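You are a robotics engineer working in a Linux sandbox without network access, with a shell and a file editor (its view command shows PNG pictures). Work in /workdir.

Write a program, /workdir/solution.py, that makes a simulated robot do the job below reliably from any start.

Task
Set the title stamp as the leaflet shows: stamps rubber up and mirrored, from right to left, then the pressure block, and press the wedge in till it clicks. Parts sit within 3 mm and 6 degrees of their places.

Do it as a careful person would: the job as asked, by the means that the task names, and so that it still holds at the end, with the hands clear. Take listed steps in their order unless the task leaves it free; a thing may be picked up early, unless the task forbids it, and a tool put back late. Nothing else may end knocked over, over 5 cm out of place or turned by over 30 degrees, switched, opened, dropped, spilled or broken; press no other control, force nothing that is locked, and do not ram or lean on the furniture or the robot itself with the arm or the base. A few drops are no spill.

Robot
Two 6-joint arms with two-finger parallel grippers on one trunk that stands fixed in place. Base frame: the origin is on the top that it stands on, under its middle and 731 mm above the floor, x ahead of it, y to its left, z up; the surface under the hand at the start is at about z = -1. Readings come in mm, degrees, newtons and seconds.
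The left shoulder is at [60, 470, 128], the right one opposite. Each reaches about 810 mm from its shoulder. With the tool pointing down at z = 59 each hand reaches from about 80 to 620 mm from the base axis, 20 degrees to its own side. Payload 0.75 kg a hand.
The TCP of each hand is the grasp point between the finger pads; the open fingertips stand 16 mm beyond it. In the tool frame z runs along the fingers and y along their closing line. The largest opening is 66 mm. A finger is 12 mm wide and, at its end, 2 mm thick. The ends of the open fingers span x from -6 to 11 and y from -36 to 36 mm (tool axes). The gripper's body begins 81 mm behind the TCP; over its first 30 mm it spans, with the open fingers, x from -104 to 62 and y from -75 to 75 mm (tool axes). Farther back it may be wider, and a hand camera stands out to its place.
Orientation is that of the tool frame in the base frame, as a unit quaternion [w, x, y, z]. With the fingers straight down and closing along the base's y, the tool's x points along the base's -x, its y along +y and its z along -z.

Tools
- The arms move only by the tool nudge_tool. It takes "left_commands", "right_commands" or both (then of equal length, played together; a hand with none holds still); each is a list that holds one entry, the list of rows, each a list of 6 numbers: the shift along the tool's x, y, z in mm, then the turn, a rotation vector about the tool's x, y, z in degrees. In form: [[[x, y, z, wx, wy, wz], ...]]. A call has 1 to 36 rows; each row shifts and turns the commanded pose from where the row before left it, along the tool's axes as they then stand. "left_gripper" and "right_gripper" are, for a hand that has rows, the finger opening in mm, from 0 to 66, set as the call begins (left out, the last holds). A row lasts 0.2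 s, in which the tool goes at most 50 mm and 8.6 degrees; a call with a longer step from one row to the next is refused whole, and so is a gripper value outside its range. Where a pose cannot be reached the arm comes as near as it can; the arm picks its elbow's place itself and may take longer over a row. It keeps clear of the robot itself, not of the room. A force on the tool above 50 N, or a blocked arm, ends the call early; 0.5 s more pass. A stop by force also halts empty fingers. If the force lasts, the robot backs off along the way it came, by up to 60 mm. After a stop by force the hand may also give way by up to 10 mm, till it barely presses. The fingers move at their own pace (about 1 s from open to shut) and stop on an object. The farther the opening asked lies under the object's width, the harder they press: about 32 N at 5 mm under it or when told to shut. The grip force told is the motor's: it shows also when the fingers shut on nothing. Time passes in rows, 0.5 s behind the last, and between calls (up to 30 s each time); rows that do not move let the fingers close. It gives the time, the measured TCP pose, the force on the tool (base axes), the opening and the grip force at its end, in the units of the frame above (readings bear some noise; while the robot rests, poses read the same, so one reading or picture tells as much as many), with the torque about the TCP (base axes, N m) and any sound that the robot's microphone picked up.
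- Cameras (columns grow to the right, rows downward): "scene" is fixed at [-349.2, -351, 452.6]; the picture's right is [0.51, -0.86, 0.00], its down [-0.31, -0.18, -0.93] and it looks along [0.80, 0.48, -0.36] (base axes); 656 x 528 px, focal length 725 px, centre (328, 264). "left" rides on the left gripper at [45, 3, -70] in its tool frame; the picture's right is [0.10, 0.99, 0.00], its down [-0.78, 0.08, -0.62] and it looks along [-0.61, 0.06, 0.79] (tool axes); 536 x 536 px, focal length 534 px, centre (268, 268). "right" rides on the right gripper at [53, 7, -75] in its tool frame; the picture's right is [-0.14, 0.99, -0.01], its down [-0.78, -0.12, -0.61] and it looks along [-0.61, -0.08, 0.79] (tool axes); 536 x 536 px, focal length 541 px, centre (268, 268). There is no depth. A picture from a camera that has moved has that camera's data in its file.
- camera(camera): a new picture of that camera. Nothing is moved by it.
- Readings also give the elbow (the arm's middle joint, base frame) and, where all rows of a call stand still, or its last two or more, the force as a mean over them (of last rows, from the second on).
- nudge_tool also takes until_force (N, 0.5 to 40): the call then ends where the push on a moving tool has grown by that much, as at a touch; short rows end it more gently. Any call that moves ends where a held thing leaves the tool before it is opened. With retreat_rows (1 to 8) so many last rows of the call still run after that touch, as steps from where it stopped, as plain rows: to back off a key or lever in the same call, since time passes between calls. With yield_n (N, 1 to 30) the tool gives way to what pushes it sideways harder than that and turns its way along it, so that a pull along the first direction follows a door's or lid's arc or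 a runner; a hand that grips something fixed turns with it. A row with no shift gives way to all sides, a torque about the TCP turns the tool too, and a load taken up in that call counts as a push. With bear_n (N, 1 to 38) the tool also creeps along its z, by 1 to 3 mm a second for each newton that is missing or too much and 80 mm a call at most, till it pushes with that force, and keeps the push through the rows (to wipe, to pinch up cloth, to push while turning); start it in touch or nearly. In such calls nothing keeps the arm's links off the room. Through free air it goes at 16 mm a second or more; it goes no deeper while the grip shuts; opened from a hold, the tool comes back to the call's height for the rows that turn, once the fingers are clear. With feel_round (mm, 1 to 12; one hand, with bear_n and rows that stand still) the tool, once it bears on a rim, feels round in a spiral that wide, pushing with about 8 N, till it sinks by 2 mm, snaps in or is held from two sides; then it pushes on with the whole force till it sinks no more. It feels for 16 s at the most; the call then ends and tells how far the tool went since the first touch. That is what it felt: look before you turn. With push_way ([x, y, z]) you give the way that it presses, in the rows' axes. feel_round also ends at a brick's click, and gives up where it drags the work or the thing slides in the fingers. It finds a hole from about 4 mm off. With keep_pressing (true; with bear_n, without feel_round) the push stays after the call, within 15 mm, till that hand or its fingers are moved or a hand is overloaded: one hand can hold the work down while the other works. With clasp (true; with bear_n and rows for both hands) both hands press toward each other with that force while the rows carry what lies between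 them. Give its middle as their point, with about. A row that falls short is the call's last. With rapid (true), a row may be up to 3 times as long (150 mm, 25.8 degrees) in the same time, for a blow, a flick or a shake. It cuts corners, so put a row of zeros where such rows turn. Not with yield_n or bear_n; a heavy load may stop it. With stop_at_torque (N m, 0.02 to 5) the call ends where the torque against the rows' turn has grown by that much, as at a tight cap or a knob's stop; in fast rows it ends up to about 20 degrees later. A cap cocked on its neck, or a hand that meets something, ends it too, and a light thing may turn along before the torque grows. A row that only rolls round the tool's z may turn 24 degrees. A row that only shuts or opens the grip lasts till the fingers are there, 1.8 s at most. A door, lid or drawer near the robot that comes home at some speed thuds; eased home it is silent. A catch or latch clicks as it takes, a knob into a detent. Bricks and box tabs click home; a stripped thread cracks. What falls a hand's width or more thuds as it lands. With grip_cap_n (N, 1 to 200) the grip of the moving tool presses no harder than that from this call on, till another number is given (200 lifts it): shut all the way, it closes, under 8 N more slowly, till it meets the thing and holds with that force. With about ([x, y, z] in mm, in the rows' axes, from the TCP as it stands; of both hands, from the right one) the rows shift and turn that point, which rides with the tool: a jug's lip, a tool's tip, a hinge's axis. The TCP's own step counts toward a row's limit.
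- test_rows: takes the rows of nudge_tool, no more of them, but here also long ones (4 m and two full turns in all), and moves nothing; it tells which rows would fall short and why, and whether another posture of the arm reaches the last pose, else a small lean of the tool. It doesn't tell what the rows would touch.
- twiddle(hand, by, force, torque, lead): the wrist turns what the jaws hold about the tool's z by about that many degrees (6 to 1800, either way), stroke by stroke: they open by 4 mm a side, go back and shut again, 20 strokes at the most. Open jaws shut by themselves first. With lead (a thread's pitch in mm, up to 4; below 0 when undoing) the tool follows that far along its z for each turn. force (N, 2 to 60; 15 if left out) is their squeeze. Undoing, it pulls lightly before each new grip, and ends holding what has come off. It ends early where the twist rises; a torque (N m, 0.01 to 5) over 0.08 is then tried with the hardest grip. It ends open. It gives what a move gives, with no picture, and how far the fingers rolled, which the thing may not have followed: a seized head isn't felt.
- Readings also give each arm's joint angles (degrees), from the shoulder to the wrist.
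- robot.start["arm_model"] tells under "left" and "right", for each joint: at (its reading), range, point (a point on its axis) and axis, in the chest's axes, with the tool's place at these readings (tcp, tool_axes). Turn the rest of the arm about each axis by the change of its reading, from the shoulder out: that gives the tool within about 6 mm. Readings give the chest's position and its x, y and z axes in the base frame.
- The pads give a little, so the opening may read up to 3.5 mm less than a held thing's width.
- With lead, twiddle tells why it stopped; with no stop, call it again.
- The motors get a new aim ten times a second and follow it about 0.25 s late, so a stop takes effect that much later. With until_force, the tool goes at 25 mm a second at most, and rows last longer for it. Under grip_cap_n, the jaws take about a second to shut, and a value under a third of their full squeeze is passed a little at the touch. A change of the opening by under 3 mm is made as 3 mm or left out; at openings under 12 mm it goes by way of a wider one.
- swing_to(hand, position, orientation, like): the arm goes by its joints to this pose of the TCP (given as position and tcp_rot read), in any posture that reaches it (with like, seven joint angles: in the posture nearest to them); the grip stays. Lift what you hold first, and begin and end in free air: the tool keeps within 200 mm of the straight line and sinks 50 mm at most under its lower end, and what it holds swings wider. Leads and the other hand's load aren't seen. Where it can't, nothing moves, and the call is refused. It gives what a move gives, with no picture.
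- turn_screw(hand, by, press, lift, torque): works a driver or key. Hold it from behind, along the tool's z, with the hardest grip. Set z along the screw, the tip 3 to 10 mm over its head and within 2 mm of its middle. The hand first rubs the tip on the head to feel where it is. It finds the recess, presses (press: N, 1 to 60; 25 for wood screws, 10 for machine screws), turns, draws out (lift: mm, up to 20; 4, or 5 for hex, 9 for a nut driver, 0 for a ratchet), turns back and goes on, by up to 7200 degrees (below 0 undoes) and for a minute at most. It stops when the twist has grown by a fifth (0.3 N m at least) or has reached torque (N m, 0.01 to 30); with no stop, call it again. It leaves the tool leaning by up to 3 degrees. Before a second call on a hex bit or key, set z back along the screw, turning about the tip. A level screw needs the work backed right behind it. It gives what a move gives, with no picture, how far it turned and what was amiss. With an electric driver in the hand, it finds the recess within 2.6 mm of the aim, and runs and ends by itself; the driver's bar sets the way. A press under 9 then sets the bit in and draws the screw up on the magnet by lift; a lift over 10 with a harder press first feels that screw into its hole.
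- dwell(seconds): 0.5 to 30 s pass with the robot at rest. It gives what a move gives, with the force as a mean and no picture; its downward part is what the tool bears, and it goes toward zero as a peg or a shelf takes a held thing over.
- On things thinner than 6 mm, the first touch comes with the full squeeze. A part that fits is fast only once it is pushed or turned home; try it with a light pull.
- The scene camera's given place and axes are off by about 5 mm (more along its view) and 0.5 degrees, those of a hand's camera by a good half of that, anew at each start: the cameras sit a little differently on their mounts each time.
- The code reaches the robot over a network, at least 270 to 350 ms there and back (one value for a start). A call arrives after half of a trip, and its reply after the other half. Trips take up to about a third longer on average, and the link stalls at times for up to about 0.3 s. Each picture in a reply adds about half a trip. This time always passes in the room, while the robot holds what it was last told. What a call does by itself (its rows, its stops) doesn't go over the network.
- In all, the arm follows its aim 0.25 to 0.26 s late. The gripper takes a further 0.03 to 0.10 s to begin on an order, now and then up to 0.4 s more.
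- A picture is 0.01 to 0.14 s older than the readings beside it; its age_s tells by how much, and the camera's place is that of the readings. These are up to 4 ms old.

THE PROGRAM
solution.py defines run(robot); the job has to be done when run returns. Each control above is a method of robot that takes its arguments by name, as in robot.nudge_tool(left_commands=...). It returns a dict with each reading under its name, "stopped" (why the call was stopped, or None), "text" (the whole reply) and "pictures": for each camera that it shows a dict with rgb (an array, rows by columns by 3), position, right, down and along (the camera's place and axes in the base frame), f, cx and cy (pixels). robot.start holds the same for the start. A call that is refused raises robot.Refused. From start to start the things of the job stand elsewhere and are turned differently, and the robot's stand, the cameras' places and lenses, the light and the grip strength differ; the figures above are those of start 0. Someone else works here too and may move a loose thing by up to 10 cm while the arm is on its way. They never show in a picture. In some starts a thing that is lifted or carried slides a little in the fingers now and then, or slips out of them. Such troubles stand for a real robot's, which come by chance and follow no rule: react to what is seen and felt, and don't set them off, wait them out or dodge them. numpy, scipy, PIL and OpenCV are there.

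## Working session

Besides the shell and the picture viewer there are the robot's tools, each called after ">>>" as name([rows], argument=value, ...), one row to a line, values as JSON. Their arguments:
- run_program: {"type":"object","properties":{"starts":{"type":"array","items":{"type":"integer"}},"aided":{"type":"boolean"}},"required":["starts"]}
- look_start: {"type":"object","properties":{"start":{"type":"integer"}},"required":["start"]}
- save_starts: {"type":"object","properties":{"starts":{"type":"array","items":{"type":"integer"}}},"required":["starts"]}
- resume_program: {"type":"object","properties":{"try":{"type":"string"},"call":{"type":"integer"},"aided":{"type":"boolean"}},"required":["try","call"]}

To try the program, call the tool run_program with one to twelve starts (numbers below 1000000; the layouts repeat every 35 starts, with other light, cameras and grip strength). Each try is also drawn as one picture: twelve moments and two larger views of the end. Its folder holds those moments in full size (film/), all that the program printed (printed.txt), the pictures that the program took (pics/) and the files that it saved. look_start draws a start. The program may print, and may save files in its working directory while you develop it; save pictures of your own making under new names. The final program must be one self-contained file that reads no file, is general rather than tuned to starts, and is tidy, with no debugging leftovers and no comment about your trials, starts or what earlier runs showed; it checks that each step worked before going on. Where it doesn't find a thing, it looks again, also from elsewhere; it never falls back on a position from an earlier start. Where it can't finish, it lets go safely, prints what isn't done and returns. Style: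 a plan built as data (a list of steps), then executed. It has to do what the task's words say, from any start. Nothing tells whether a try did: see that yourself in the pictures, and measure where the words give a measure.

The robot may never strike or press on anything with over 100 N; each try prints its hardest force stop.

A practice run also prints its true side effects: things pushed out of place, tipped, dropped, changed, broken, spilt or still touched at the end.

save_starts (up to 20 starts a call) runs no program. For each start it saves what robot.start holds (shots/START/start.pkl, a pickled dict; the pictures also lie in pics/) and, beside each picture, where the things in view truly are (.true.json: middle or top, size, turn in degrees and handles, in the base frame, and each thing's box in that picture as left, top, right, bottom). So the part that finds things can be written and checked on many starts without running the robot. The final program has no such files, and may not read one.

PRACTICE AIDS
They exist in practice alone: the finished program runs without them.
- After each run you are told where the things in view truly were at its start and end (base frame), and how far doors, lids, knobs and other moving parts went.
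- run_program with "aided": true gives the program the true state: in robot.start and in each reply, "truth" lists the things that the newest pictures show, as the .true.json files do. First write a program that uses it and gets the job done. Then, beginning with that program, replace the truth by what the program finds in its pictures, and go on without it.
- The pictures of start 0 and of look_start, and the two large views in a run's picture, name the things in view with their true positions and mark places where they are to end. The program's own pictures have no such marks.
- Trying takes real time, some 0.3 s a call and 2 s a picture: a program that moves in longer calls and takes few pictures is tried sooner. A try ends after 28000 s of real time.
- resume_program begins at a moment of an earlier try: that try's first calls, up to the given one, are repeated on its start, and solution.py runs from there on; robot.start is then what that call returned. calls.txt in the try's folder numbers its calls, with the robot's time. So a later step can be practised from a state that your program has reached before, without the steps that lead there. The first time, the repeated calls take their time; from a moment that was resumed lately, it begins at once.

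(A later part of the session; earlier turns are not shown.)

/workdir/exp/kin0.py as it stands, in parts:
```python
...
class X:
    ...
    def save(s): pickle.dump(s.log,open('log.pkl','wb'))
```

>>> run_program(starts=[385014,400100,415191,430282,445343,460432,475520,490617,505713,520799,535850,550965])

```text
start 385014: the program ran to its end; ended at 1273 s after 543 calls; force stops 0; side effects: none; picture: runs/044_start385014/film.png
truly, at the start (base frame, mm): letter stamp middle [343.0, 274.0, 28.0], turned -161.0 degrees; letter stamp middle [253.0, -239.0, 28.0], turned 58.0 degrees; letter stamp middle [308.0, 209.0, 28.0], turned 64.0 degrees; letter stamp middle [415.0, -380.0, 4.0], turned -11.0 degrees; letter stamp middle [409.0, 318.0, 28.0], turned 175.0 degrees; letter stamp middle [390.0, 109.0, 28.0], turned 56.0 degrees; letter stamp middle [242.0, -331.0, 28.0], turned 169.0 degrees; star stamp middle [463.0, 77.0, 28.0], turned -132.0 degrees; letter stamp middle [366.0, -139.0, 28.0], turned 84.0 degrees; letter stamp middle [256.0, 259.0, 28.0], turned 61.0 degrees; pressure block middle [450.0, -35.0, 26.0], turned -175.0 degrees; locking wedge middle [454.0, -127.0, 18.0], turned -164.0 degrees; spare peg middle [362.0, -211.0, 28.0], turned -100.0 degrees; stamp holder middle [304.0, 26.0, 24.0], turned -87.0 degrees; setting board middle [333.0, 28.0, 9.0], turned -87.0 degrees; title stamp leaflet middle [606.0, 45.0, 128.0], turned -87.0 degrees
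truly, at the end (base frame, mm): letter stamp middle [300.0, 85.0, 38.0], turned -87.0 degrees; letter stamp middle [309.0, -58.0, 38.0], turned 93.0 degrees; letter stamp middle [308.0, -41.0, 38.0], turned -87.0 degrees; letter stamp middle [307.0, -23.0, 38.0], turned -87.0 degrees; letter stamp middle [306.0, -5.0, 38.0], turned 93.0 degrees; heart stamp middle [304.0, 13.0, 38.0], turned -87.0 degrees; letter stamp middle [303.0, 31.0, 38.0], turned 93.0 degrees; letter stamp middle [302.0, 49.0, 38.0], turned -87.0 degrees; star stamp middle [301.0, 67.0, 38.0], turned -87.0 degrees; letter stamp middle [309.0, -76.0, 38.0], turned -87.0 degrees; pink baby t-shirt middle [367.0, -517.0, 17.0], its own corners (two of the hem, then the upper outer ends) [[416.0, -541.0, -3.0], [358.0, -575.0, -3.0], [321.0, -549.0, -4.0], [442.0, -445.0, -4.0]], the middle of its top edge [339.0, -526.0, 25.0], 28% lying open; spare peg middle [362.0, -211.0, 28.0], turned -100.0 degrees; stamp holder middle [303.0, 26.0, 24.0], turned -87.0 degrees; setting board middle [333.0, 28.0, 9.0], turned -87.0 degrees
O: it is no longer where it was
The title is set and the wedge has clicked.

start 400100: the program ran to its end; ended at 859 s after 392 calls; force stops 0; side effects: none; picture: runs/044_start400100/film.png
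truly, at the start (base frame, mm): letter stamp middle [323.0, 361.0, 30.0], turned 60.0 degrees; letter stamp middle [236.0, -246.0, 30.0], turned -44.0 degrees; letter stamp middle [235.0, 220.0, 30.0], turned -122.0 degrees; letter stamp middle [380.0, -260.0, 30.0], turned 151.0 degrees; letter stamp middle [330.0, 396.0, 30.0], turned -156.0 degrees; heart stamp middle [206.0, -95.0, 30.0], turned 118.0 degrees; letter stamp middle [325.0, 206.0, 30.0], turned -58.0 degrees; letter stamp middle [289.0, -260.0, 30.0], turned -47.0 degrees; star stamp middle [447.0, 104.0, 30.0], turned -146.0 degrees; letter stamp middle [346.0, -109.0, 30.0], turned 157.0 degrees; letter stamp middle [246.0, 256.0, 30.0], turned -76.0 degrees; pressure block middle [382.0, 57.0, 28.0], turned -69.0 degrees; locking wedge middle [390.0, -51.0, 31.0], turned -41.0 degrees; spare peg middle [352.0, -225.0, 30.0], turned -99.0 degrees; stamp holder middle [291.0, 11.0, 26.0], turned -86.0 degrees; setting board middle [321.0, 13.0, 11.0], turned -86.0 degrees
truly, at the end (base frame, mm): letter stamp middle [288.0, 70.0, 40.0], turned -86.0 degrees; letter stamp middle [297.0, -73.0, 40.0], turned -86.0 degrees; letter stamp middle [296.0, -56.0, 40.0], turned 94.0 degrees; letter stamp middle [295.0, -38.0, 40.0], turned -86.0 degrees; letter stamp middle [294.0, -20.0, 40.0], turned -86.0 degrees; heart stamp middle [292.0, -2.0, 40.0], turned -86.0 degrees; letter stamp middle [292.0, 16.0, 40.0], turned -86.0 degrees; letter stamp middle [290.0, 34.0, 40.0], turned -86.0 degrees; star stamp middle [289.0, 52.0, 40.0], turned -86.0 degrees; letter stamp middle [298.0, -91.0, 40.0], turned -86.0 degrees; letter stamp middle [287.0, 88.0, 40.0], turned -86.0 degrees; pressure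 block middle [285.0, 104.0, 38.0], turned -86.0 degrees; locking wedge middle [285.0, 117.0, 41.0], turned -87.0 degrees; spare peg middle [247.0, 309.0, 30.0], turned -94.0 degrees; pink baby t-shirt middle [358.0, -531.0, 19.0], its own corners (two of the hem, then the upper outer ends) [[407.0, -556.0, -1.0], [349.0, -590.0, -1.0], [312.0, -563.0, -2.0], [432.0, -460.0, -2.0]], the middle of its top edge [329.0, -541.0, 27.0], 28% lying open; spare peg middle [352.0, -225.0, 30.0], turned -99.0 degrees
The title is set and the wedge has clicked.

start 415191: the program ran to its end; ended at 962 s after 431 calls; force stops 0; side effects: none; picture: runs/044_start415191/film.png
truly, at the start (base frame, mm): letter stamp middle [429.0, 329.0, 29.0], turned -124.0 degrees; letter stamp middle [189.0, -171.0, 29.0], turned -153.0 degrees; letter stamp middle [244.0, 255.0, 29.0], turned -88.0 degrees; letter stamp middle [319.0, -212.0, 29.0], turned -98.0 degrees; letter stamp middle [423.0, 405.0, 29.0], turned 176.0 degrees; heart stamp middle [224.0, -86.0, 29.0], turned -58.0 degrees; letter stamp middle [388.0, 183.0, 29.0], turned 31.0 degrees; letter stamp middle [194.0, -264.0, 29.0], turned -48.0 degrees; star stamp middle [429.0, 106.0, 29.0], turned -168.0 degrees; letter stamp middle [358.0, -112.0, 29.0], turned -139.0 degrees; letter stamp middle [263.0, 339.0, 29.0], turned -104.0 degrees; pressure block middle [413.0, 29.0, 27.0], turned 130.0 degrees; locking wedge middle [450.0, -8.0, 19.0], turned 176.0 degrees; spare peg middle [340.0, -152.0, 29.0], turned -110.0 degrees; stamp holder middle [326.0, 92.0, 25.0], turned -97.0 degrees; setting board middle [356.0, 88.0, 10.0], turned -97.0 degrees
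truly, at the end (base frame, mm): letter stamp middle [334.0, 150.0, 39.0], turned -97.0 degrees; letter stamp middle [315.0, 8.0, 39.0], turned -97.0 degrees; letter stamp middle [318.0, 26.0, 39.0], turned -97.0 degrees; letter stamp middle [320.0, 43.0, 39.0], turned -97.0 degrees; letter stamp middle [322.0, 61.0, 39.0], turned 83.0 degrees; heart stamp middle [325.0, 79.0, 39.0], turned -97.0 degrees; letter stamp middle [327.0, 97.0, 39.0], turned 83.0 degrees; letter stamp middle [330.0, 115.0, 39.0], turned -97.0 degrees; star stamp middle [332.0, 133.0, 39.0], turned -97.0 degrees; letter stamp middle [313.0, -10.0, 39.0], turned -97.0 degrees; letter stamp middle [337.0, 168.0, 39.0], turned -97.0 degrees; pressure block middle [339.0, 184.0, 37.0], turned 83.0 degrees; locking wedge middle [340.0, 197.0, 40.0], turned 82.0 degrees; spare peg middle [340.0, 393.0, 29.0], turned -105.0 degrees; pink baby t-shirt middle [287.0, -453.0, 19.0], its own corners (two of the hem, then the upper outer ends) [[331.0, -486.0, -2.0], [267.0, -509.0, -2.0], [236.0, -476.0, -3.0], [374.0, -397.0, -3.0]], the middle of its top edge [258.0, -457.0, 26.0], 28% lying open; spare peg middle [340.0, -152.0, 29.0], turned -110.0 degrees
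M: it is no longer where it was
The title is set and the wedge has clicked.

start 430282: the program ran to its end; ended at 1002 s after 432 calls; force stops 0; side effects: none; picture: runs/044_start430282/film.png
truly, at the start (base frame, mm): letter stamp middle [416.0, 298.0, 25.0], turned -42.0 degrees; letter stamp middle [256.0, -205.0, 25.0], turned -138.0 degrees; letter stamp middle [265.0, 204.0, 25.0], turned -37.0 degrees; letter stamp middle [312.0, -255.0, 25.0], turned -120.0 degrees; letter stamp middle [381.0, 369.0, 25.0], turned 150.0 degrees; heart stamp middle [232.0, -105.0, 25.0], turned -95.0 degrees; letter stamp middle [374.0, 142.0, 25.0], turned 3.0 degrees; letter stamp middle [167.0, -287.0, 25.0], turned 160.0 degrees; star stamp middle [471.0, 40.0, 25.0], turned -66.0 degrees; letter stamp middle [324.0, -114.0, 25.0], turned 147.0 degrees; letter stamp middle [291.0, 296.0, 25.0], turned 46.0 degrees; pressure block middle [444.0, -27.0, 24.0], turned -161.0 degrees; locking wedge middle [403.0, -52.0, 16.0], turned -160.0 degrees; spare peg middle [319.0, -209.0, 25.0], turned -112.0 degrees; stamp holder middle [311.0, 35.0, 22.0], turned -99.0 degrees; setting board middle [340.0, 31.0, 6.0], turned -99.0 degrees
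truly, at the end (base frame, mm): letter stamp middle [319.0, 94.0, 35.0], turned -99.0 degrees; letter stamp middle [297.0, -49.0, 35.0], turned -99.0 degrees; letter stamp middle [300.0, -31.0, 35.0], turned 81.0 degrees; letter stamp middle [303.0, -13.0, 35.0], turned -99.0 degrees; letter stamp middle [306.0, 5.0, 35.0], turned -99.0 degrees; heart stamp middle [309.0, 23.0, 35.0], turned -99.0 degrees; letter stamp middle [312.0, 40.0, 35.0], turned 81.0 degrees; letter stamp middle [314.0, 58.0, 35.0], turned -99.0 degrees; star stamp middle [317.0, 76.0, 35.0], turned -99.0 degrees; letter stamp middle [294.0, -66.0, 35.0], turned -99.0 degrees; letter stamp middle [322.0, 112.0, 35.0], turned -99.0 degrees; pressure block middle [325.0, 127.0, 34.0], turned 81.0 degrees; locking wedge middle [327.0, 140.0, 37.0], turned 82.0 degrees; spare peg middle [331.0, 336.0, 25.0], turned -107.0 degrees; pink baby t-shirt middle [260.0, -509.0, 15.0], its own corners (two of the hem, then the upper outer ends) [[303.0, -543.0, -6.0], [239.0, -564.0, -6.0], [209.0, -531.0, -6.0], [348.0, -455.0, -6.0]], the middle of its top edge [230.0, -512.0, 23.0], 28% lying open; spare peg middle [319.0, -209.0, 25.0], turned -112.0 degrees
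O: the fingers shut to 0.0 mm
The title is set and the wedge has clicked.

start 445343: the program ran to its end; ended at 994 s after 430 calls; force stops 0; side effects: none; picture: runs/044_start445343/film.png
truly, at the start (base frame, mm): letter stamp middle [300.0, 221.0, 24.0], turned 139.0 degrees; letter stamp middle [222.0, -253.0, 24.0], turned 50.0 degrees; letter stamp middle [178.0, 143.0, 24.0], turned -173.0 degrees; letter stamp middle [355.0, -316.0, 24.0], turned 163.0 degrees; letter stamp middle [274.0, 296.0, 24.0], turned -91.0 degrees; heart stamp middle [188.0, -110.0, 24.0], turned 36.0 degrees; letter stamp middle [332.0, 139.0, 24.0], turned 61.0 degrees; letter stamp middle [272.0, -307.0, 24.0], turned 177.0 degrees; star stamp middle [438.0, 42.0, 24.0], turned -35.0 degrees; letter stamp middle [294.0, -180.0, 24.0], turned -176.0 degrees; letter stamp middle [158.0, 215.0, 24.0], turned 104.0 degrees; pressure block middle [375.0, -8.0, 23.0], turned 151.0 degrees; locking wedge middle [422.0, -59.0, 15.0], turned 163.0 degrees; spare peg middle [344.0, -245.0, 24.0], turned -98.0 degrees; stamp holder middle [278.0, -10.0, 21.0], turned -85.0 degrees; setting board middle [308.0, -7.0, 5.0], turned -85.0 degrees
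truly, at the end (base frame, mm): letter stamp middle [274.0, 49.0, 34.0], turned -85.0 degrees; letter stamp middle [286.0, -94.0, 34.0], turned 95.0 degrees; letter stamp middle [284.0, -76.0, 34.0], turned -85.0 degrees; letter stamp middle [283.0, -58.0, 34.0], turned -85.0 degrees; letter stamp middle [281.0, -40.0, 34.0], turned -85.0 degrees; heart stamp middle [280.0, -22.0, 34.0], turned -85.0 degrees; letter stamp middle [278.0, -4.0, 34.0], turned 95.0 degrees; letter stamp middle [277.0, 14.0, 34.0], turned -85.0 degrees; star stamp middle [275.0, 32.0, 34.0], turned -85.0 degrees; letter stamp middle [287.0, -112.0, 34.0], turned -85.0 degrees; letter stamp middle [272.0, 67.0, 34.0], turned -85.0 degrees; pressure block middle [271.0, 83.0, 33.0], turned 95.0 degrees; locking wedge middle [270.0, 96.0, 36.0], turned 95.0 degrees; spare peg middle [228.0, 287.0, 24.0], turned -93.0 degrees; spare peg middle [344.0, -245.0, 24.0], turned -98.0 degrees; pink baby t-shirt middle [356.0, -551.0, 14.0], its own corners (two of the hem, then the upper outer ends) [[406.0, -574.0, -7.0], [349.0, -609.0, -7.0], [311.0, -584.0, -7.0], [429.0, -477.0, -7.0]], the middle of its top edge [328.0, -561.0, 22.0], 28% lying open
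O: it is no longer where it was
The title is set and the wedge has clicked.

start 460432: the program ran to its end; ended at 1078 s after 467 calls; force stops 0; side effects: none; picture: runs/044_start460432/film.png
truly, at the start (base frame, mm): letter stamp middle [385.0, 228.0, 28.0], turned -36.0 degrees; letter stamp middle [161.0, -234.0, 28.0], turned -175.0 degrees; letter stamp middle [236.0, 162.0, 28.0], turned -31.0 degrees; letter stamp middle [348.0, -288.0, 28.0], turned -122.0 degrees; letter stamp middle [386.0, 321.0, 28.0], turned -42.0 degrees; heart stamp middle [194.0, -191.0, 28.0], turned -6.0 degrees; letter stamp middle [400.0, 114.0, 28.0], turned -61.0 degrees; letter stamp middle [260.0, -345.0, 28.0], turned 102.0 degrees; star stamp middle [441.0, 51.0, 28.0], turned 35.0 degrees; letter stamp middle [354.0, -131.0, 28.0], turned 6.0 degrees; letter stamp middle [297.0, 236.0, 28.0], turned 115.0 degrees; pressure block middle [457.0, -48.0, 26.0], turned -131.0 degrees; locking wedge middle [424.0, -85.0, 18.0], turned 54.0 degrees; spare peg middle [324.0, -246.0, 28.0], turned -110.0 degrees; stamp holder middle [308.0, -3.0, 24.0], turned -97.0 degrees; setting board middle [337.0, -6.0, 9.0], turned -97.0 degrees
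truly, at the end (base frame, mm): letter stamp middle [315.0, 56.0, 38.0], turned -97.0 degrees; letter stamp middle [297.0, -87.0, 38.0], turned -97.0 degrees; letter stamp middle [300.0, -69.0, 38.0], turned 83.0 degrees; letter stamp middle [301.0, -51.0, 38.0], turned -97.0 degrees; letter stamp middle [304.0, -33.0, 38.0], turned 83.0 degrees; heart stamp middle [306.0, -16.0, 38.0], turned -97.0 degrees; letter stamp middle [309.0, 2.0, 38.0], turned -97.0 degrees; letter stamp middle [311.0, 20.0, 38.0], turned -97.0 degrees; star stamp middle [313.0, 38.0, 38.0], turned -97.0 degrees; letter stamp middle [295.0, -105.0, 38.0], turned -97.0 degrees; letter stamp middle [317.0, 74.0, 38.0], turned -97.0 degrees; pressure block middle [319.0, 90.0, 36.0], turned 83.0 degrees; locking wedge middle [321.0, 103.0, 39.0], turned 83.0 degrees; spare peg middle [319.0, 298.0, 28.0], turned -105.0 degrees; spare peg middle [324.0, -246.0, 28.0], turned -110.0 degrees; pink baby t-shirt middle [274.0, -548.0, 17.0], its own corners (two of the hem, then the upper outer ends) [[318.0, -581.0, -3.0], [255.0, -604.0, -3.0], [223.0, -572.0, -4.0], [360.0, -491.0, -4.0]], the middle of its top edge [244.0, -552.0, 25.0], 28% lying open
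block: a place is beyond the right arm's reach
wedge: it is no longer where it was
The title is set and the wedge has clicked.

start 475520: the program ran to its end; ended at 949 s after 412 calls; force stops 0; side effects: none; picture: runs/044_start475520/film.png
truly, at the start (base frame, mm): letter stamp middle [340.0, 140.0, 30.0], turned -52.0 degrees; letter stamp middle [231.0, -399.0, 30.0], turned 26.0 degrees; letter stamp middle [205.0, 61.0, 30.0], turned -127.0 degrees; letter stamp middle [319.0, -488.0, 30.0], turned 160.0 degrees; letter stamp middle [328.0, 187.0, 30.0], turned -169.0 degrees; heart stamp middle [178.0, -349.0, 30.0], turned 136.0 degrees; letter stamp middle [342.0, 51.0, 30.0], turned -158.0 degrees; letter stamp middle [205.0, -423.0, 30.0], turned 137.0 degrees; star stamp middle [341.0, -16.0, 30.0], turned 161.0 degrees; letter stamp middle [336.0, -292.0, 30.0], turned 8.0 degrees; letter stamp middle [183.0, 151.0, 30.0], turned 111.0 degrees; pressure block middle [364.0, -88.0, 28.0], turned 135.0 degrees; locking wedge middle [395.0, -182.0, 20.0], turned 94.0 degrees; stamp holder middle [293.0, -105.0, 26.0], turned -88.0 degrees; setting board middle [323.0, -105.0, 11.0], turned -88.0 degrees; spare peg middle [345.0, -344.0, 30.0], turned -101.0 degrees
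truly, at the end (base frame, mm): letter stamp middle [292.0, -47.0, 40.0], turned -88.0 degrees; letter stamp middle [296.0, -191.0, 40.0], turned 92.0 degrees; letter stamp middle [295.0, -173.0, 40.0], turned -88.0 degrees; letter stamp middle [295.0, -155.0, 40.0], turned -88.0 degrees; letter stamp middle [295.0, -137.0, 40.0], turned -88.0 degrees; heart stamp middle [294.0, -119.0, 40.0], turned -88.0 degrees; letter stamp middle [293.0, -101.0, 40.0], turned 92.0 degrees; letter stamp middle [293.0, -83.0, 40.0], turned -88.0 degrees; star stamp middle [292.0, -65.0, 40.0], turned -88.0 degrees; letter stamp middle [297.0, -209.0, 40.0], turned -88.0 degrees; letter stamp middle [291.0, -29.0, 40.0], turned -88.0 degrees; pressure block middle [291.0, -13.0, 38.0], turned -88.0 degrees; locking wedge middle [291.0, 0.0, 41.0], turned 92.0 degrees; spare peg middle [345.0, -344.0, 30.0], turned -101.0 degrees; spare peg middle [260.0, 194.0, 30.0], turned -96.0 degrees; pink baby t-shirt middle [341.0, -650.0, 19.0], its own corners (two of the hem, then the upper outer ends) [[389.0, -676.0, -1.0], [330.0, -708.0, -1.0], [294.0, -681.0, -2.0], [418.0, -581.0, -2.0]], the middle of its top edge [312.0, -658.0, 27.0], 28% lying open
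H: it is no longer where it was
The title is set and the wedge has clicked.

start 490617: the program ran to its end; ended at 1023 s after 435 calls; force stops 0; side effects: none; picture: runs/044_start490617/film.png
truly, at the start (base frame, mm): letter stamp middle [249.0, 202.0, 25.0], turned 85.0 degrees; letter stamp middle [259.0, -277.0, 25.0], turned -151.0 degrees; letter stamp middle [119.0, 130.0, 25.0], turned 66.0 degrees; letter stamp middle [357.0, -302.0, 25.0], turned 129.0 degrees; letter stamp middle [199.0, 304.0, 25.0], turned 134.0 degrees; heart stamp middle [176.0, -207.0, 25.0], turned -29.0 degrees; letter stamp middle [227.0, 157.0, 25.0], turned 150.0 degrees; letter stamp middle [199.0, -318.0, 25.0], turned -175.0 degrees; star stamp middle [366.0, 103.0, 25.0], turned 154.0 degrees; letter stamp middle [292.0, -215.0, 25.0], turned 24.0 degrees; letter stamp middle [64.0, 201.0, 25.0], turned 149.0 degrees; pressure block middle [329.0, 10.0, 23.0], turned 170.0 degrees; locking wedge middle [397.0, -74.0, 15.0], turned -179.0 degrees; title stamp leaflet middle [523.0, 40.0, 125.0], turned -76.0 degrees; spare peg middle [334.0, -255.0, 25.0], turned -89.0 degrees; stamp holder middle [232.0, -33.0, 21.0], turned -76.0 degrees
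truly, at the end (base frame, mm): letter stamp middle [217.0, 26.0, 35.0], turned -76.0 degrees; letter stamp middle [252.0, -114.0, 35.0], turned -76.0 degrees; letter stamp middle [248.0, -97.0, 35.0], turned 104.0 degrees; letter stamp middle [243.0, -79.0, 35.0], turned -76.0 degrees; letter stamp middle [239.0, -62.0, 35.0], turned 104.0 degrees; heart stamp middle [234.0, -44.0, 35.0], turned -76.0 degrees; letter stamp middle [230.0, -27.0, 35.0], turned 104.0 degrees; letter stamp middle [226.0, -9.0, 35.0], turned -76.0 degrees; star stamp middle [222.0, 8.0, 35.0], turned -76.0 degrees; letter stamp middle [256.0, -132.0, 35.0], turned -76.0 degrees; letter stamp middle [213.0, 43.0, 35.0], turned -76.0 degrees; pressure block middle [209.0, 59.0, 33.0], turned -76.0 degrees; locking wedge middle [206.0, 70.0, 37.0], turned -76.0 degrees; spare peg middle [334.0, -255.0, 25.0], turned -89.0 degrees; spare peg middle [135.0, 252.0, 25.0], turned -84.0 degrees; pink baby t-shirt middle [395.0, -555.0, 15.0], its own corners (two of the hem, then the upper outer ends) [[448.0, -570.0, -6.0], [397.0, -614.0, -6.0], [356.0, -595.0, -7.0], [455.0, -471.0, -7.0]], the middle of its top edge [369.0, -569.0, 22.0], 28% lying open
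The title is set and the wedge has clicked.

start 505713: the program ran to its end; ended at 887 s after 385 calls; force stops 0; side effects: none; picture: runs/044_start505713/film.png
truly, at the start (base frame, mm): letter stamp middle [310.0, 234.0, 25.0], turned 20.0 degrees; letter stamp middle [176.0, -234.0, 25.0], turned 174.0 degrees; letter stamp middle [190.0, 188.0, 25.0], turned 37.0 degrees; letter stamp middle [297.0, -306.0, 25.0], turned -56.0 degrees; letter stamp middle [295.0, 344.0, 25.0], turned 35.0 degrees; heart stamp middle [196.0, -162.0, 25.0], turned -48.0 degrees; letter stamp middle [301.0, 179.0, 25.0], turned -8.0 degrees; letter stamp middle [130.0, -281.0, 25.0], turned -42.0 degrees; star stamp middle [400.0, 85.0, 25.0], turned 2.0 degrees; letter stamp middle [274.0, -149.0, 25.0], turned 16.0 degrees; letter stamp middle [163.0, 247.0, 25.0], turned 108.0 degrees; pressure block middle [325.0, 43.0, 24.0], turned -17.0 degrees; locking wedge middle [347.0, -44.0, 16.0], turned 94.0 degrees; spare peg middle [290.0, -236.0, 25.0], turned -105.0 degrees; stamp holder middle [252.0, 5.0, 22.0], turned -92.0 degrees; spare peg middle [235.0, 306.0, 25.0], turned -100.0 degrees
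truly, at the end (base frame, mm): letter stamp middle [255.0, 64.0, 35.0], turned -91.0 degrees; letter stamp middle [250.0, -80.0, 35.0], turned -92.0 degrees; letter stamp middle [251.0, -62.0, 35.0], turned -92.0 degrees; letter stamp middle [251.0, -44.0, 35.0], turned -92.0 degrees; letter stamp middle [252.0, -26.0, 35.0], turned -92.0 degrees; heart stamp middle [252.0, -8.0, 35.0], turned -92.0 degrees; letter stamp middle [253.0, 10.0, 35.0], turned -92.0 degrees; letter stamp middle [253.0, 28.0, 35.0], turned -92.0 degrees; star stamp middle [254.0, 46.0, 35.0], turned -91.0 degrees; letter stamp middle [249.0, -98.0, 35.0], turned -92.0 degrees; letter stamp middle [255.0, 82.0, 35.0], turned -91.0 degrees; pressure block middle [255.0, 98.0, 34.0], turned 89.0 degrees; locking wedge middle [256.0, 111.0, 37.0], turned -92.0 degrees; spare peg middle [235.0, 306.0, 25.0], turned -100.0 degrees; pink baby t-shirt middle [269.0, -541.0, 15.0], its own corners (two of the hem, then the upper outer ends) [[315.0, -570.0, -6.0], [254.0, -598.0, -6.0], [220.0, -569.0, -6.0], [349.0, -476.0, -6.0]], the middle of its top edge [240.0, -548.0, 23.0], 28% lying open; spare peg middle [291.0, -236.0, 25.0], turned -105.0 degrees
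The title is set and the wedge has clicked.

start 520799: the program ran to its end; ended at 971 s after 418 calls; force stops 0; side effects: none; picture: runs/044_start520799/film.png
truly, at the start (base frame, mm): letter stamp middle [262.0, 206.0, 26.0], turned -107.0 degrees; letter stamp middle [191.0, -320.0, 26.0], turned -167.0 degrees; letter stamp middle [181.0, 125.0, 26.0], turned -139.0 degrees; letter stamp middle [354.0, -347.0, 26.0], turned 159.0 degrees; letter stamp middle [209.0, 291.0, 26.0], turned 105.0 degrees; heart stamp middle [167.0, -154.0, 26.0], turned 14.0 degrees; letter stamp middle [262.0, 164.0, 26.0], turned -89.0 degrees; letter stamp middle [286.0, -353.0, 26.0], turned -124.0 degrees; star stamp middle [309.0, -15.0, 26.0], turned 33.0 degrees; letter stamp middle [322.0, -171.0, 26.0], turned 35.0 degrees; letter stamp middle [129.0, 186.0, 26.0], turned -127.0 degrees; pressure block middle [332.0, -100.0, 25.0], turned 112.0 degrees; locking wedge middle [377.0, -94.0, 17.0], turned 77.0 degrees; spare peg middle [338.0, -280.0, 26.0], turned -94.0 degrees; stamp holder middle [255.0, -50.0, 23.0], turned -81.0 degrees; setting board middle [284.0, -46.0, 7.0], turned -81.0 degrees
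truly, at the end (base frame, mm): letter stamp middle [246.0, 8.0, 36.0], turned -81.0 degrees; letter stamp middle [269.0, -134.0, 36.0], turned -81.0 degrees; letter stamp middle [265.0, -116.0, 36.0], turned 99.0 degrees; letter stamp middle [263.0, -98.0, 36.0], turned -81.0 degrees; letter stamp middle [260.0, -81.0, 36.0], turned 99.0 degrees; heart stamp middle [257.0, -63.0, 36.0], turned -81.0 degrees; letter stamp middle [254.0, -45.0, 36.0], turned -81.0 degrees; letter stamp middle [251.0, -27.0, 36.0], turned -81.0 degrees; star stamp middle [248.0, -10.0, 36.0], turned -81.0 degrees; letter stamp middle [271.0, -152.0, 36.0], turned -81.0 degrees; letter stamp middle [243.0, 26.0, 36.0], turned -81.0 degrees; pressure block middle [240.0, 42.0, 35.0], turned -81.0 degrees; locking wedge middle [238.0, 55.0, 38.0], turned -81.0 degrees; spare peg middle [338.0, -280.0, 26.0], turned -94.0 degrees; spare peg middle [182.0, 242.0, 26.0], turned -89.0 degrees; pink baby t-shirt middle [374.0, -584.0, 16.0], its own corners (two of the hem, then the upper outer ends) [[425.0, -603.0, -5.0], [370.0, -643.0, -5.0], [331.0, -620.0, -5.0], [441.0, -505.0, -5.0]], the middle of its top edge [346.0, -596.0, 24.0], 28% lying open
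The title is set and the wedge has clicked.

start 535850: the program ran to its end; ended at 1024 s after 432 calls; force stops 0; side effects: none; picture: runs/044_start535850/film.png
truly, at the start (base frame, mm): letter stamp middle [420.0, 356.0, 31.0], turned 118.0 degrees; letter stamp middle [175.0, -96.0, 31.0], turned 151.0 degrees; letter stamp middle [294.0, 241.0, 31.0], turned 87.0 degrees; letter stamp middle [297.0, -225.0, 31.0], turned -123.0 degrees; letter stamp middle [405.0, 402.0, 31.0], turned 80.0 degrees; heart stamp middle [178.0, -40.0, 31.0], turned 139.0 degrees; letter stamp middle [404.0, 293.0, 31.0], turned -143.0 degrees; letter stamp middle [224.0, -201.0, 31.0], turned 174.0 degrees; star stamp middle [471.0, 193.0, 31.0], turned 143.0 degrees; letter stamp middle [344.0, -23.0, 31.0], turned 170.0 degrees; letter stamp middle [319.0, 379.0, 31.0], turned -178.0 degrees; pressure block middle [439.0, 159.0, 30.0], turned -28.0 degrees; locking wedge middle [383.0, 25.0, 22.0], turned 51.0 degrees; spare peg middle [327.0, -124.0, 31.0], turned -113.0 degrees; stamp holder middle [323.0, 120.0, 28.0], turned -100.0 degrees; setting board middle [353.0, 115.0, 12.0], turned -100.0 degrees
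truly, at the end (base frame, mm): letter stamp middle [334.0, 179.0, 41.0], turned -100.0 degrees; letter stamp middle [310.0, 37.0, 41.0], turned 80.0 degrees; letter stamp middle [313.0, 54.0, 41.0], turned 80.0 degrees; letter stamp middle [316.0, 72.0, 41.0], turned -100.0 degrees; letter stamp middle [319.0, 90.0, 41.0], turned -100.0 degrees; heart stamp middle [322.0, 108.0, 41.0], turned -100.0 degrees; letter stamp middle [325.0, 126.0, 41.0], turned -100.0 degrees; letter stamp middle [328.0, 143.0, 41.0], turned -100.0 degrees; star stamp middle [331.0, 161.0, 41.0], turned -100.0 degrees; letter stamp middle [306.0, 19.0, 41.0], turned -100.0 degrees; letter stamp middle [337.0, 197.0, 41.0], turned -100.0 degrees; pressure block middle [340.0, 212.0, 40.0], turned -100.0 degrees; locking wedge middle [342.0, 225.0, 43.0], turned 79.0 degrees; pink baby t-shirt middle [262.0, -423.0, 21.0], its own corners (two of the hem, then the upper outer ends) [[304.0, -458.0, 0.0], [240.0, -477.0, 0.0], [210.0, -443.0, 0.0], [351.0, -370.0, 0.0]], the middle of its top edge [232.0, -425.0, 29.0], 28% lying open; spare peg middle [350.0, 420.0, 31.0], turned -108.0 degrees; spare peg middle [327.0, -124.0, 31.0], turned -113.0 degrees
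The title is set and the wedge has clicked.

start 550965: the program ran to its end; ended at 832 s after 387 calls; force stops 0; side effects: none; picture: runs/044_start550965/film.png
truly, at the start (base frame, mm): letter stamp middle [364.0, 246.0, 29.0], turned -123.0 degrees; letter stamp middle [265.0, -257.0, 29.0], turned 148.0 degrees; letter stamp middle [206.0, 99.0, 29.0], turned 174.0 degrees; letter stamp middle [352.0, -286.0, 29.0], turned -124.0 degrees; letter stamp middle [324.0, 301.0, 29.0], turned -163.0 degrees; heart stamp middle [216.0, -204.0, 29.0], turned -63.0 degrees; letter stamp middle [356.0, 116.0, 29.0], turned -73.0 degrees; letter stamp middle [210.0, -293.0, 29.0], turned -16.0 degrees; star stamp middle [425.0, 51.0, 29.0], turned -164.0 degrees; letter stamp middle [371.0, -100.0, 29.0], turned 124.0 degrees; letter stamp middle [234.0, 257.0, 29.0], turned -78.0 degrees; pressure block middle [462.0, -6.0, 28.0], turned -47.0 degrees; locking wedge middle [427.0, -58.0, 20.0], turned -98.0 degrees; stamp holder middle [304.0, 4.0, 26.0], turned -92.0 degrees; setting board middle [334.0, 3.0, 10.0], turned -92.0 degrees; spare peg middle [342.0, -238.0, 29.0], turned -105.0 degrees
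truly, at the end (base frame, mm): letter stamp middle [307.0, 63.0, 39.0], turned -92.0 degrees; letter stamp middle [301.0, -81.0, 39.0], turned -92.0 degrees; letter stamp middle [302.0, -63.0, 39.0], turned -92.0 degrees; letter stamp middle [303.0, -45.0, 39.0], turned -92.0 degrees; letter stamp middle [304.0, -27.0, 39.0], turned -92.0 degrees; heart stamp middle [304.0, -9.0, 39.0], turned -92.0 degrees; letter stamp middle [305.0, 9.0, 39.0], turned -92.0 degrees; letter stamp middle [305.0, 27.0, 39.0], turned -92.0 degrees; star stamp middle [306.0, 45.0, 39.0], turned -92.0 degrees; letter stamp middle [300.0, -99.0, 39.0], turned -92.0 degrees; letter stamp middle [307.0, 81.0, 39.0], turned -92.0 degrees; pressure block middle [308.0, 97.0, 38.0], turned -92.0 degrees; locking wedge middle [308.0, 110.0, 41.0], turned 88.0 degrees; spare peg middle [289.0, 304.0, 29.0], turned -100.0 degrees; pink baby t-shirt middle [319.0, -543.0, 19.0], its own corners (two of the hem, then the upper outer ends) [[365.0, -572.0, -2.0], [304.0, -600.0, -2.0], [270.0, -571.0, -2.0], [400.0, -479.0, -2.0]], the middle of its top edge [290.0, -550.0, 27.0], 28% lying open; spare peg middle [342.0, -238.0, 29.0], turned -105.0 degrees
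The title is set and the wedge has clicked.
```

```bash
cd /workdir && cmp solution.py final_v3.py && echo same && python3 -m py_compile solution.py && echo compiles && grep -nE "open\(|imwrite|\.save\(|pickle|truth|np\.load" solution.py; wc -l solution.py; ls runs | tail -14; ls runs/044_start385014 runs/044_start385014/film; ls runs/044_start385014/pics | tail -8; cat runs/044_start385014/printed.txt
```

```text
same
compiles
1779 solution.py
043_start300149
043_start320165
044_start385014
044_start400100
044_start415191
044_start430282
044_start445343
044_start460432
044_start475520
044_start490617
044_start505713
044_start520799
044_start535850
044_start550965
runs/044_start385014:
calls.txt
film
film.png
pics
printed.txt
solution.py

runs/044_start385014/film:
00_0s.png
01_51s.png
02_91s.png
03_155s.png
04_219s.png
05_312s.png
06_399s.png
07_551s.png
08_753s.png
09_931s.png
10_1095s.png
11_1273s.png
588_left.json
588_left.png
590_left.json
590_left.png
593_right.json
593_right.png
596_left.json
596_left.png
O: it is no longer where it was
The title is set and the wedge has clicked.
```

View /workdir/runs/044_start385014/film.png

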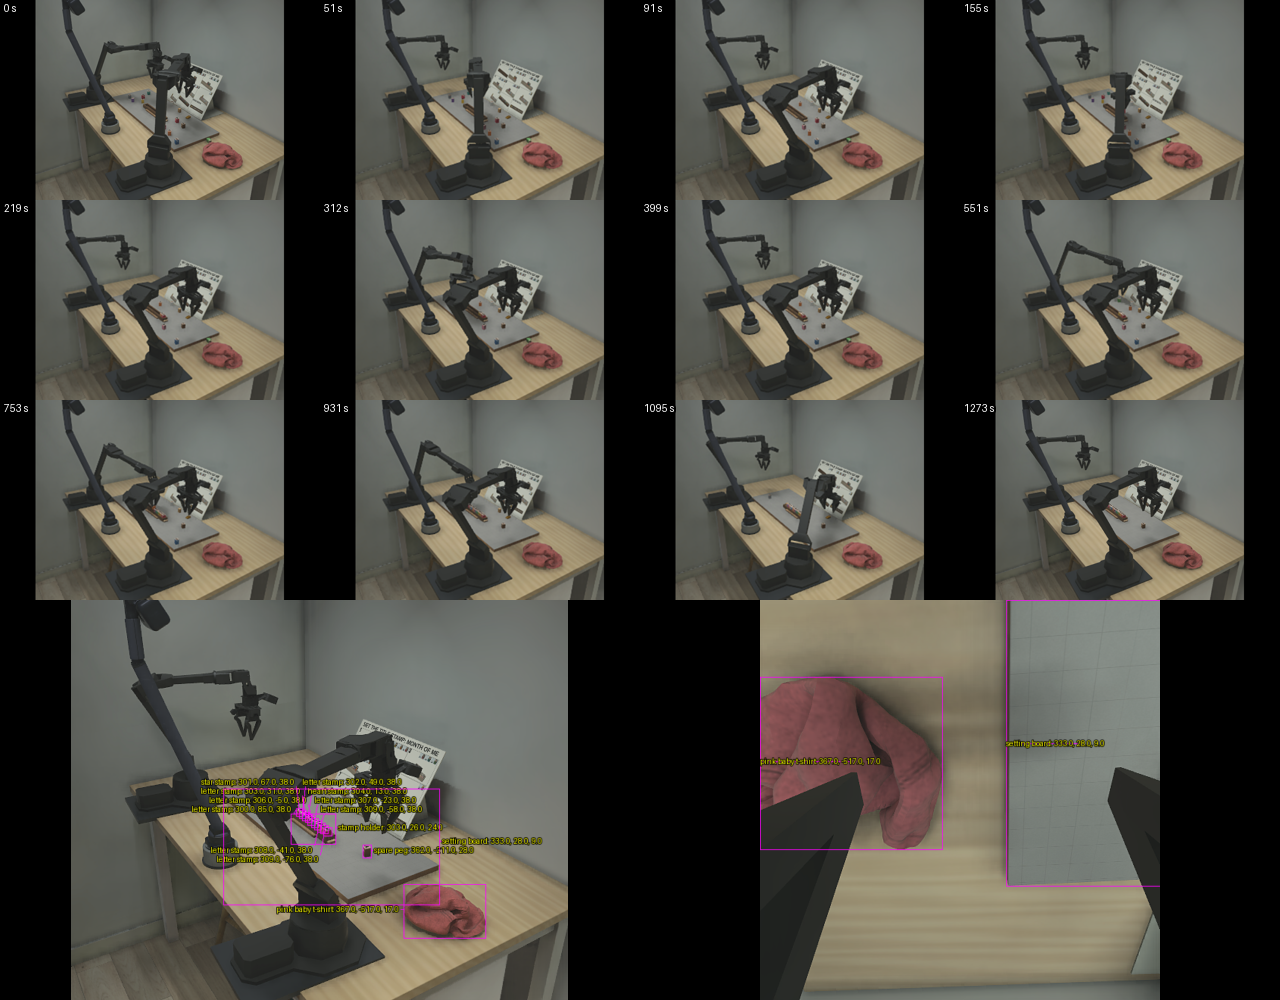

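View /workdir/runs/044_start385014/pics/596_left.png

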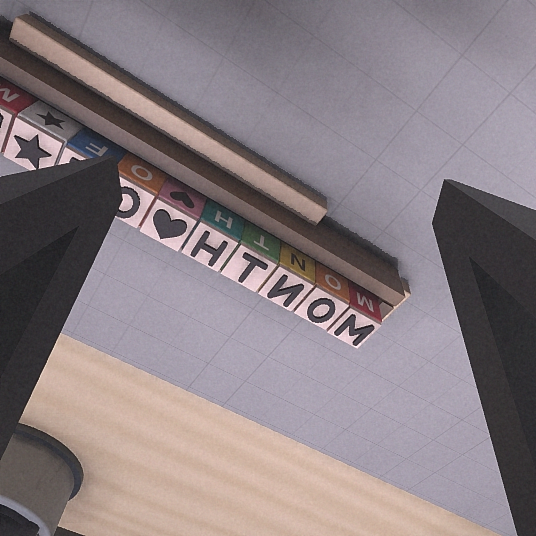

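```bash
cd /workdir && python3 -c "
from PIL import Image
d='runs/044_start385014/pics/'
ims=[Image.open(d+n).convert('RGB') for n in ['588_left.png','590_left.png','593_right.png']]
W=sum(i.width for i in ims);H=max(i.height for i in ims)
o=Image.new('RGB',(W,H));x=0
for i in ims:o.paste(i,(x,0));x+=i.width
o.save('/workdir/end_385014_check.png')
"; tail -25 runs/044_start385014/calls.txt | cut -c1-220; cmp solution.py runs/044_start385014/solution.py && echo "same as validated"; for d in runs/044_*; do echo "== $d"; cat $d/printed.txt; echo; done
```

```text
519 1198.9 s nudge_tool
520 1200.4 s nudge_tool
521 1201.8 s nudge_tool
522 1203.2 s nudge_tool
523 1204.7 s nudge_tool
524 1206.1 s nudge_tool
525 1207.5 s nudge_tool
526 1209.0 s nudge_tool
527 1210.5 s nudge_tool
528 1212.0 s nudge_tool
529 1213.4 s nudge_tool
530 1214.9 s nudge_tool
531 1217.2 s nudge_tool
532 1219.4 s nudge_tool
533 1219.8 s camera
534 1225.1 s nudge_tool
535 1225.4 s camera
536 1231.1 s nudge_tool
537 1234.9 s nudge_tool
538 1235.2 s camera
539 1239.4 s nudge_tool
540 1245.1 s nudge_tool
541 1245.4 s camera
542 1271.1 s nudge_tool
543 1273.0 s nudge_tool
same as validated
== runs/044_start385014
O: it is no longer where it was
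The title is set and the wedge has clicked.

== runs/044_start400100
The title is set and the wedge has clicked.

== runs/044_start415191
M: it is no longer where it was
The title is set and the wedge has clicked.

== runs/044_start430282
O: the fingers shut to 0.0 mm
The title is set and the wedge has clicked.

== runs/044_start445343
O: it is no longer where it was
The title is set and the wedge has clicked.

== runs/044_start460432
block: a place is beyond the right arm's reach
wedge: it is no longer where it was
The title is set and the wedge has clicked.

== runs/044_start475520
H: it is no longer where it was
The title is set and the wedge has clicked.

== runs/044_start490617
The title is set and the wedge has clicked.

== runs/044_start505713
The title is set and the wedge has clicked.

== runs/044_start520799
The title is set and the wedge has clicked.

== runs/044_start535850
The title is set and the wedge has clicked.

== runs/044_start550965
The title is set and the wedge has clicked.
```

View /workdir/end_385014_check.png

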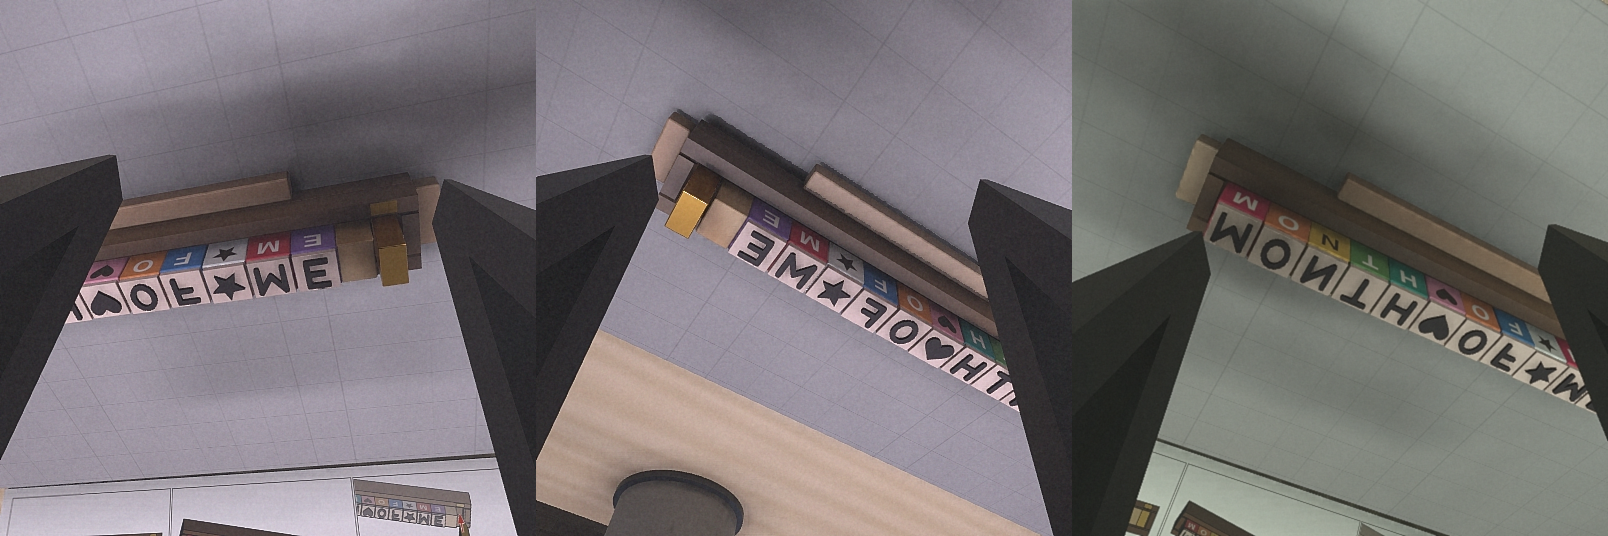

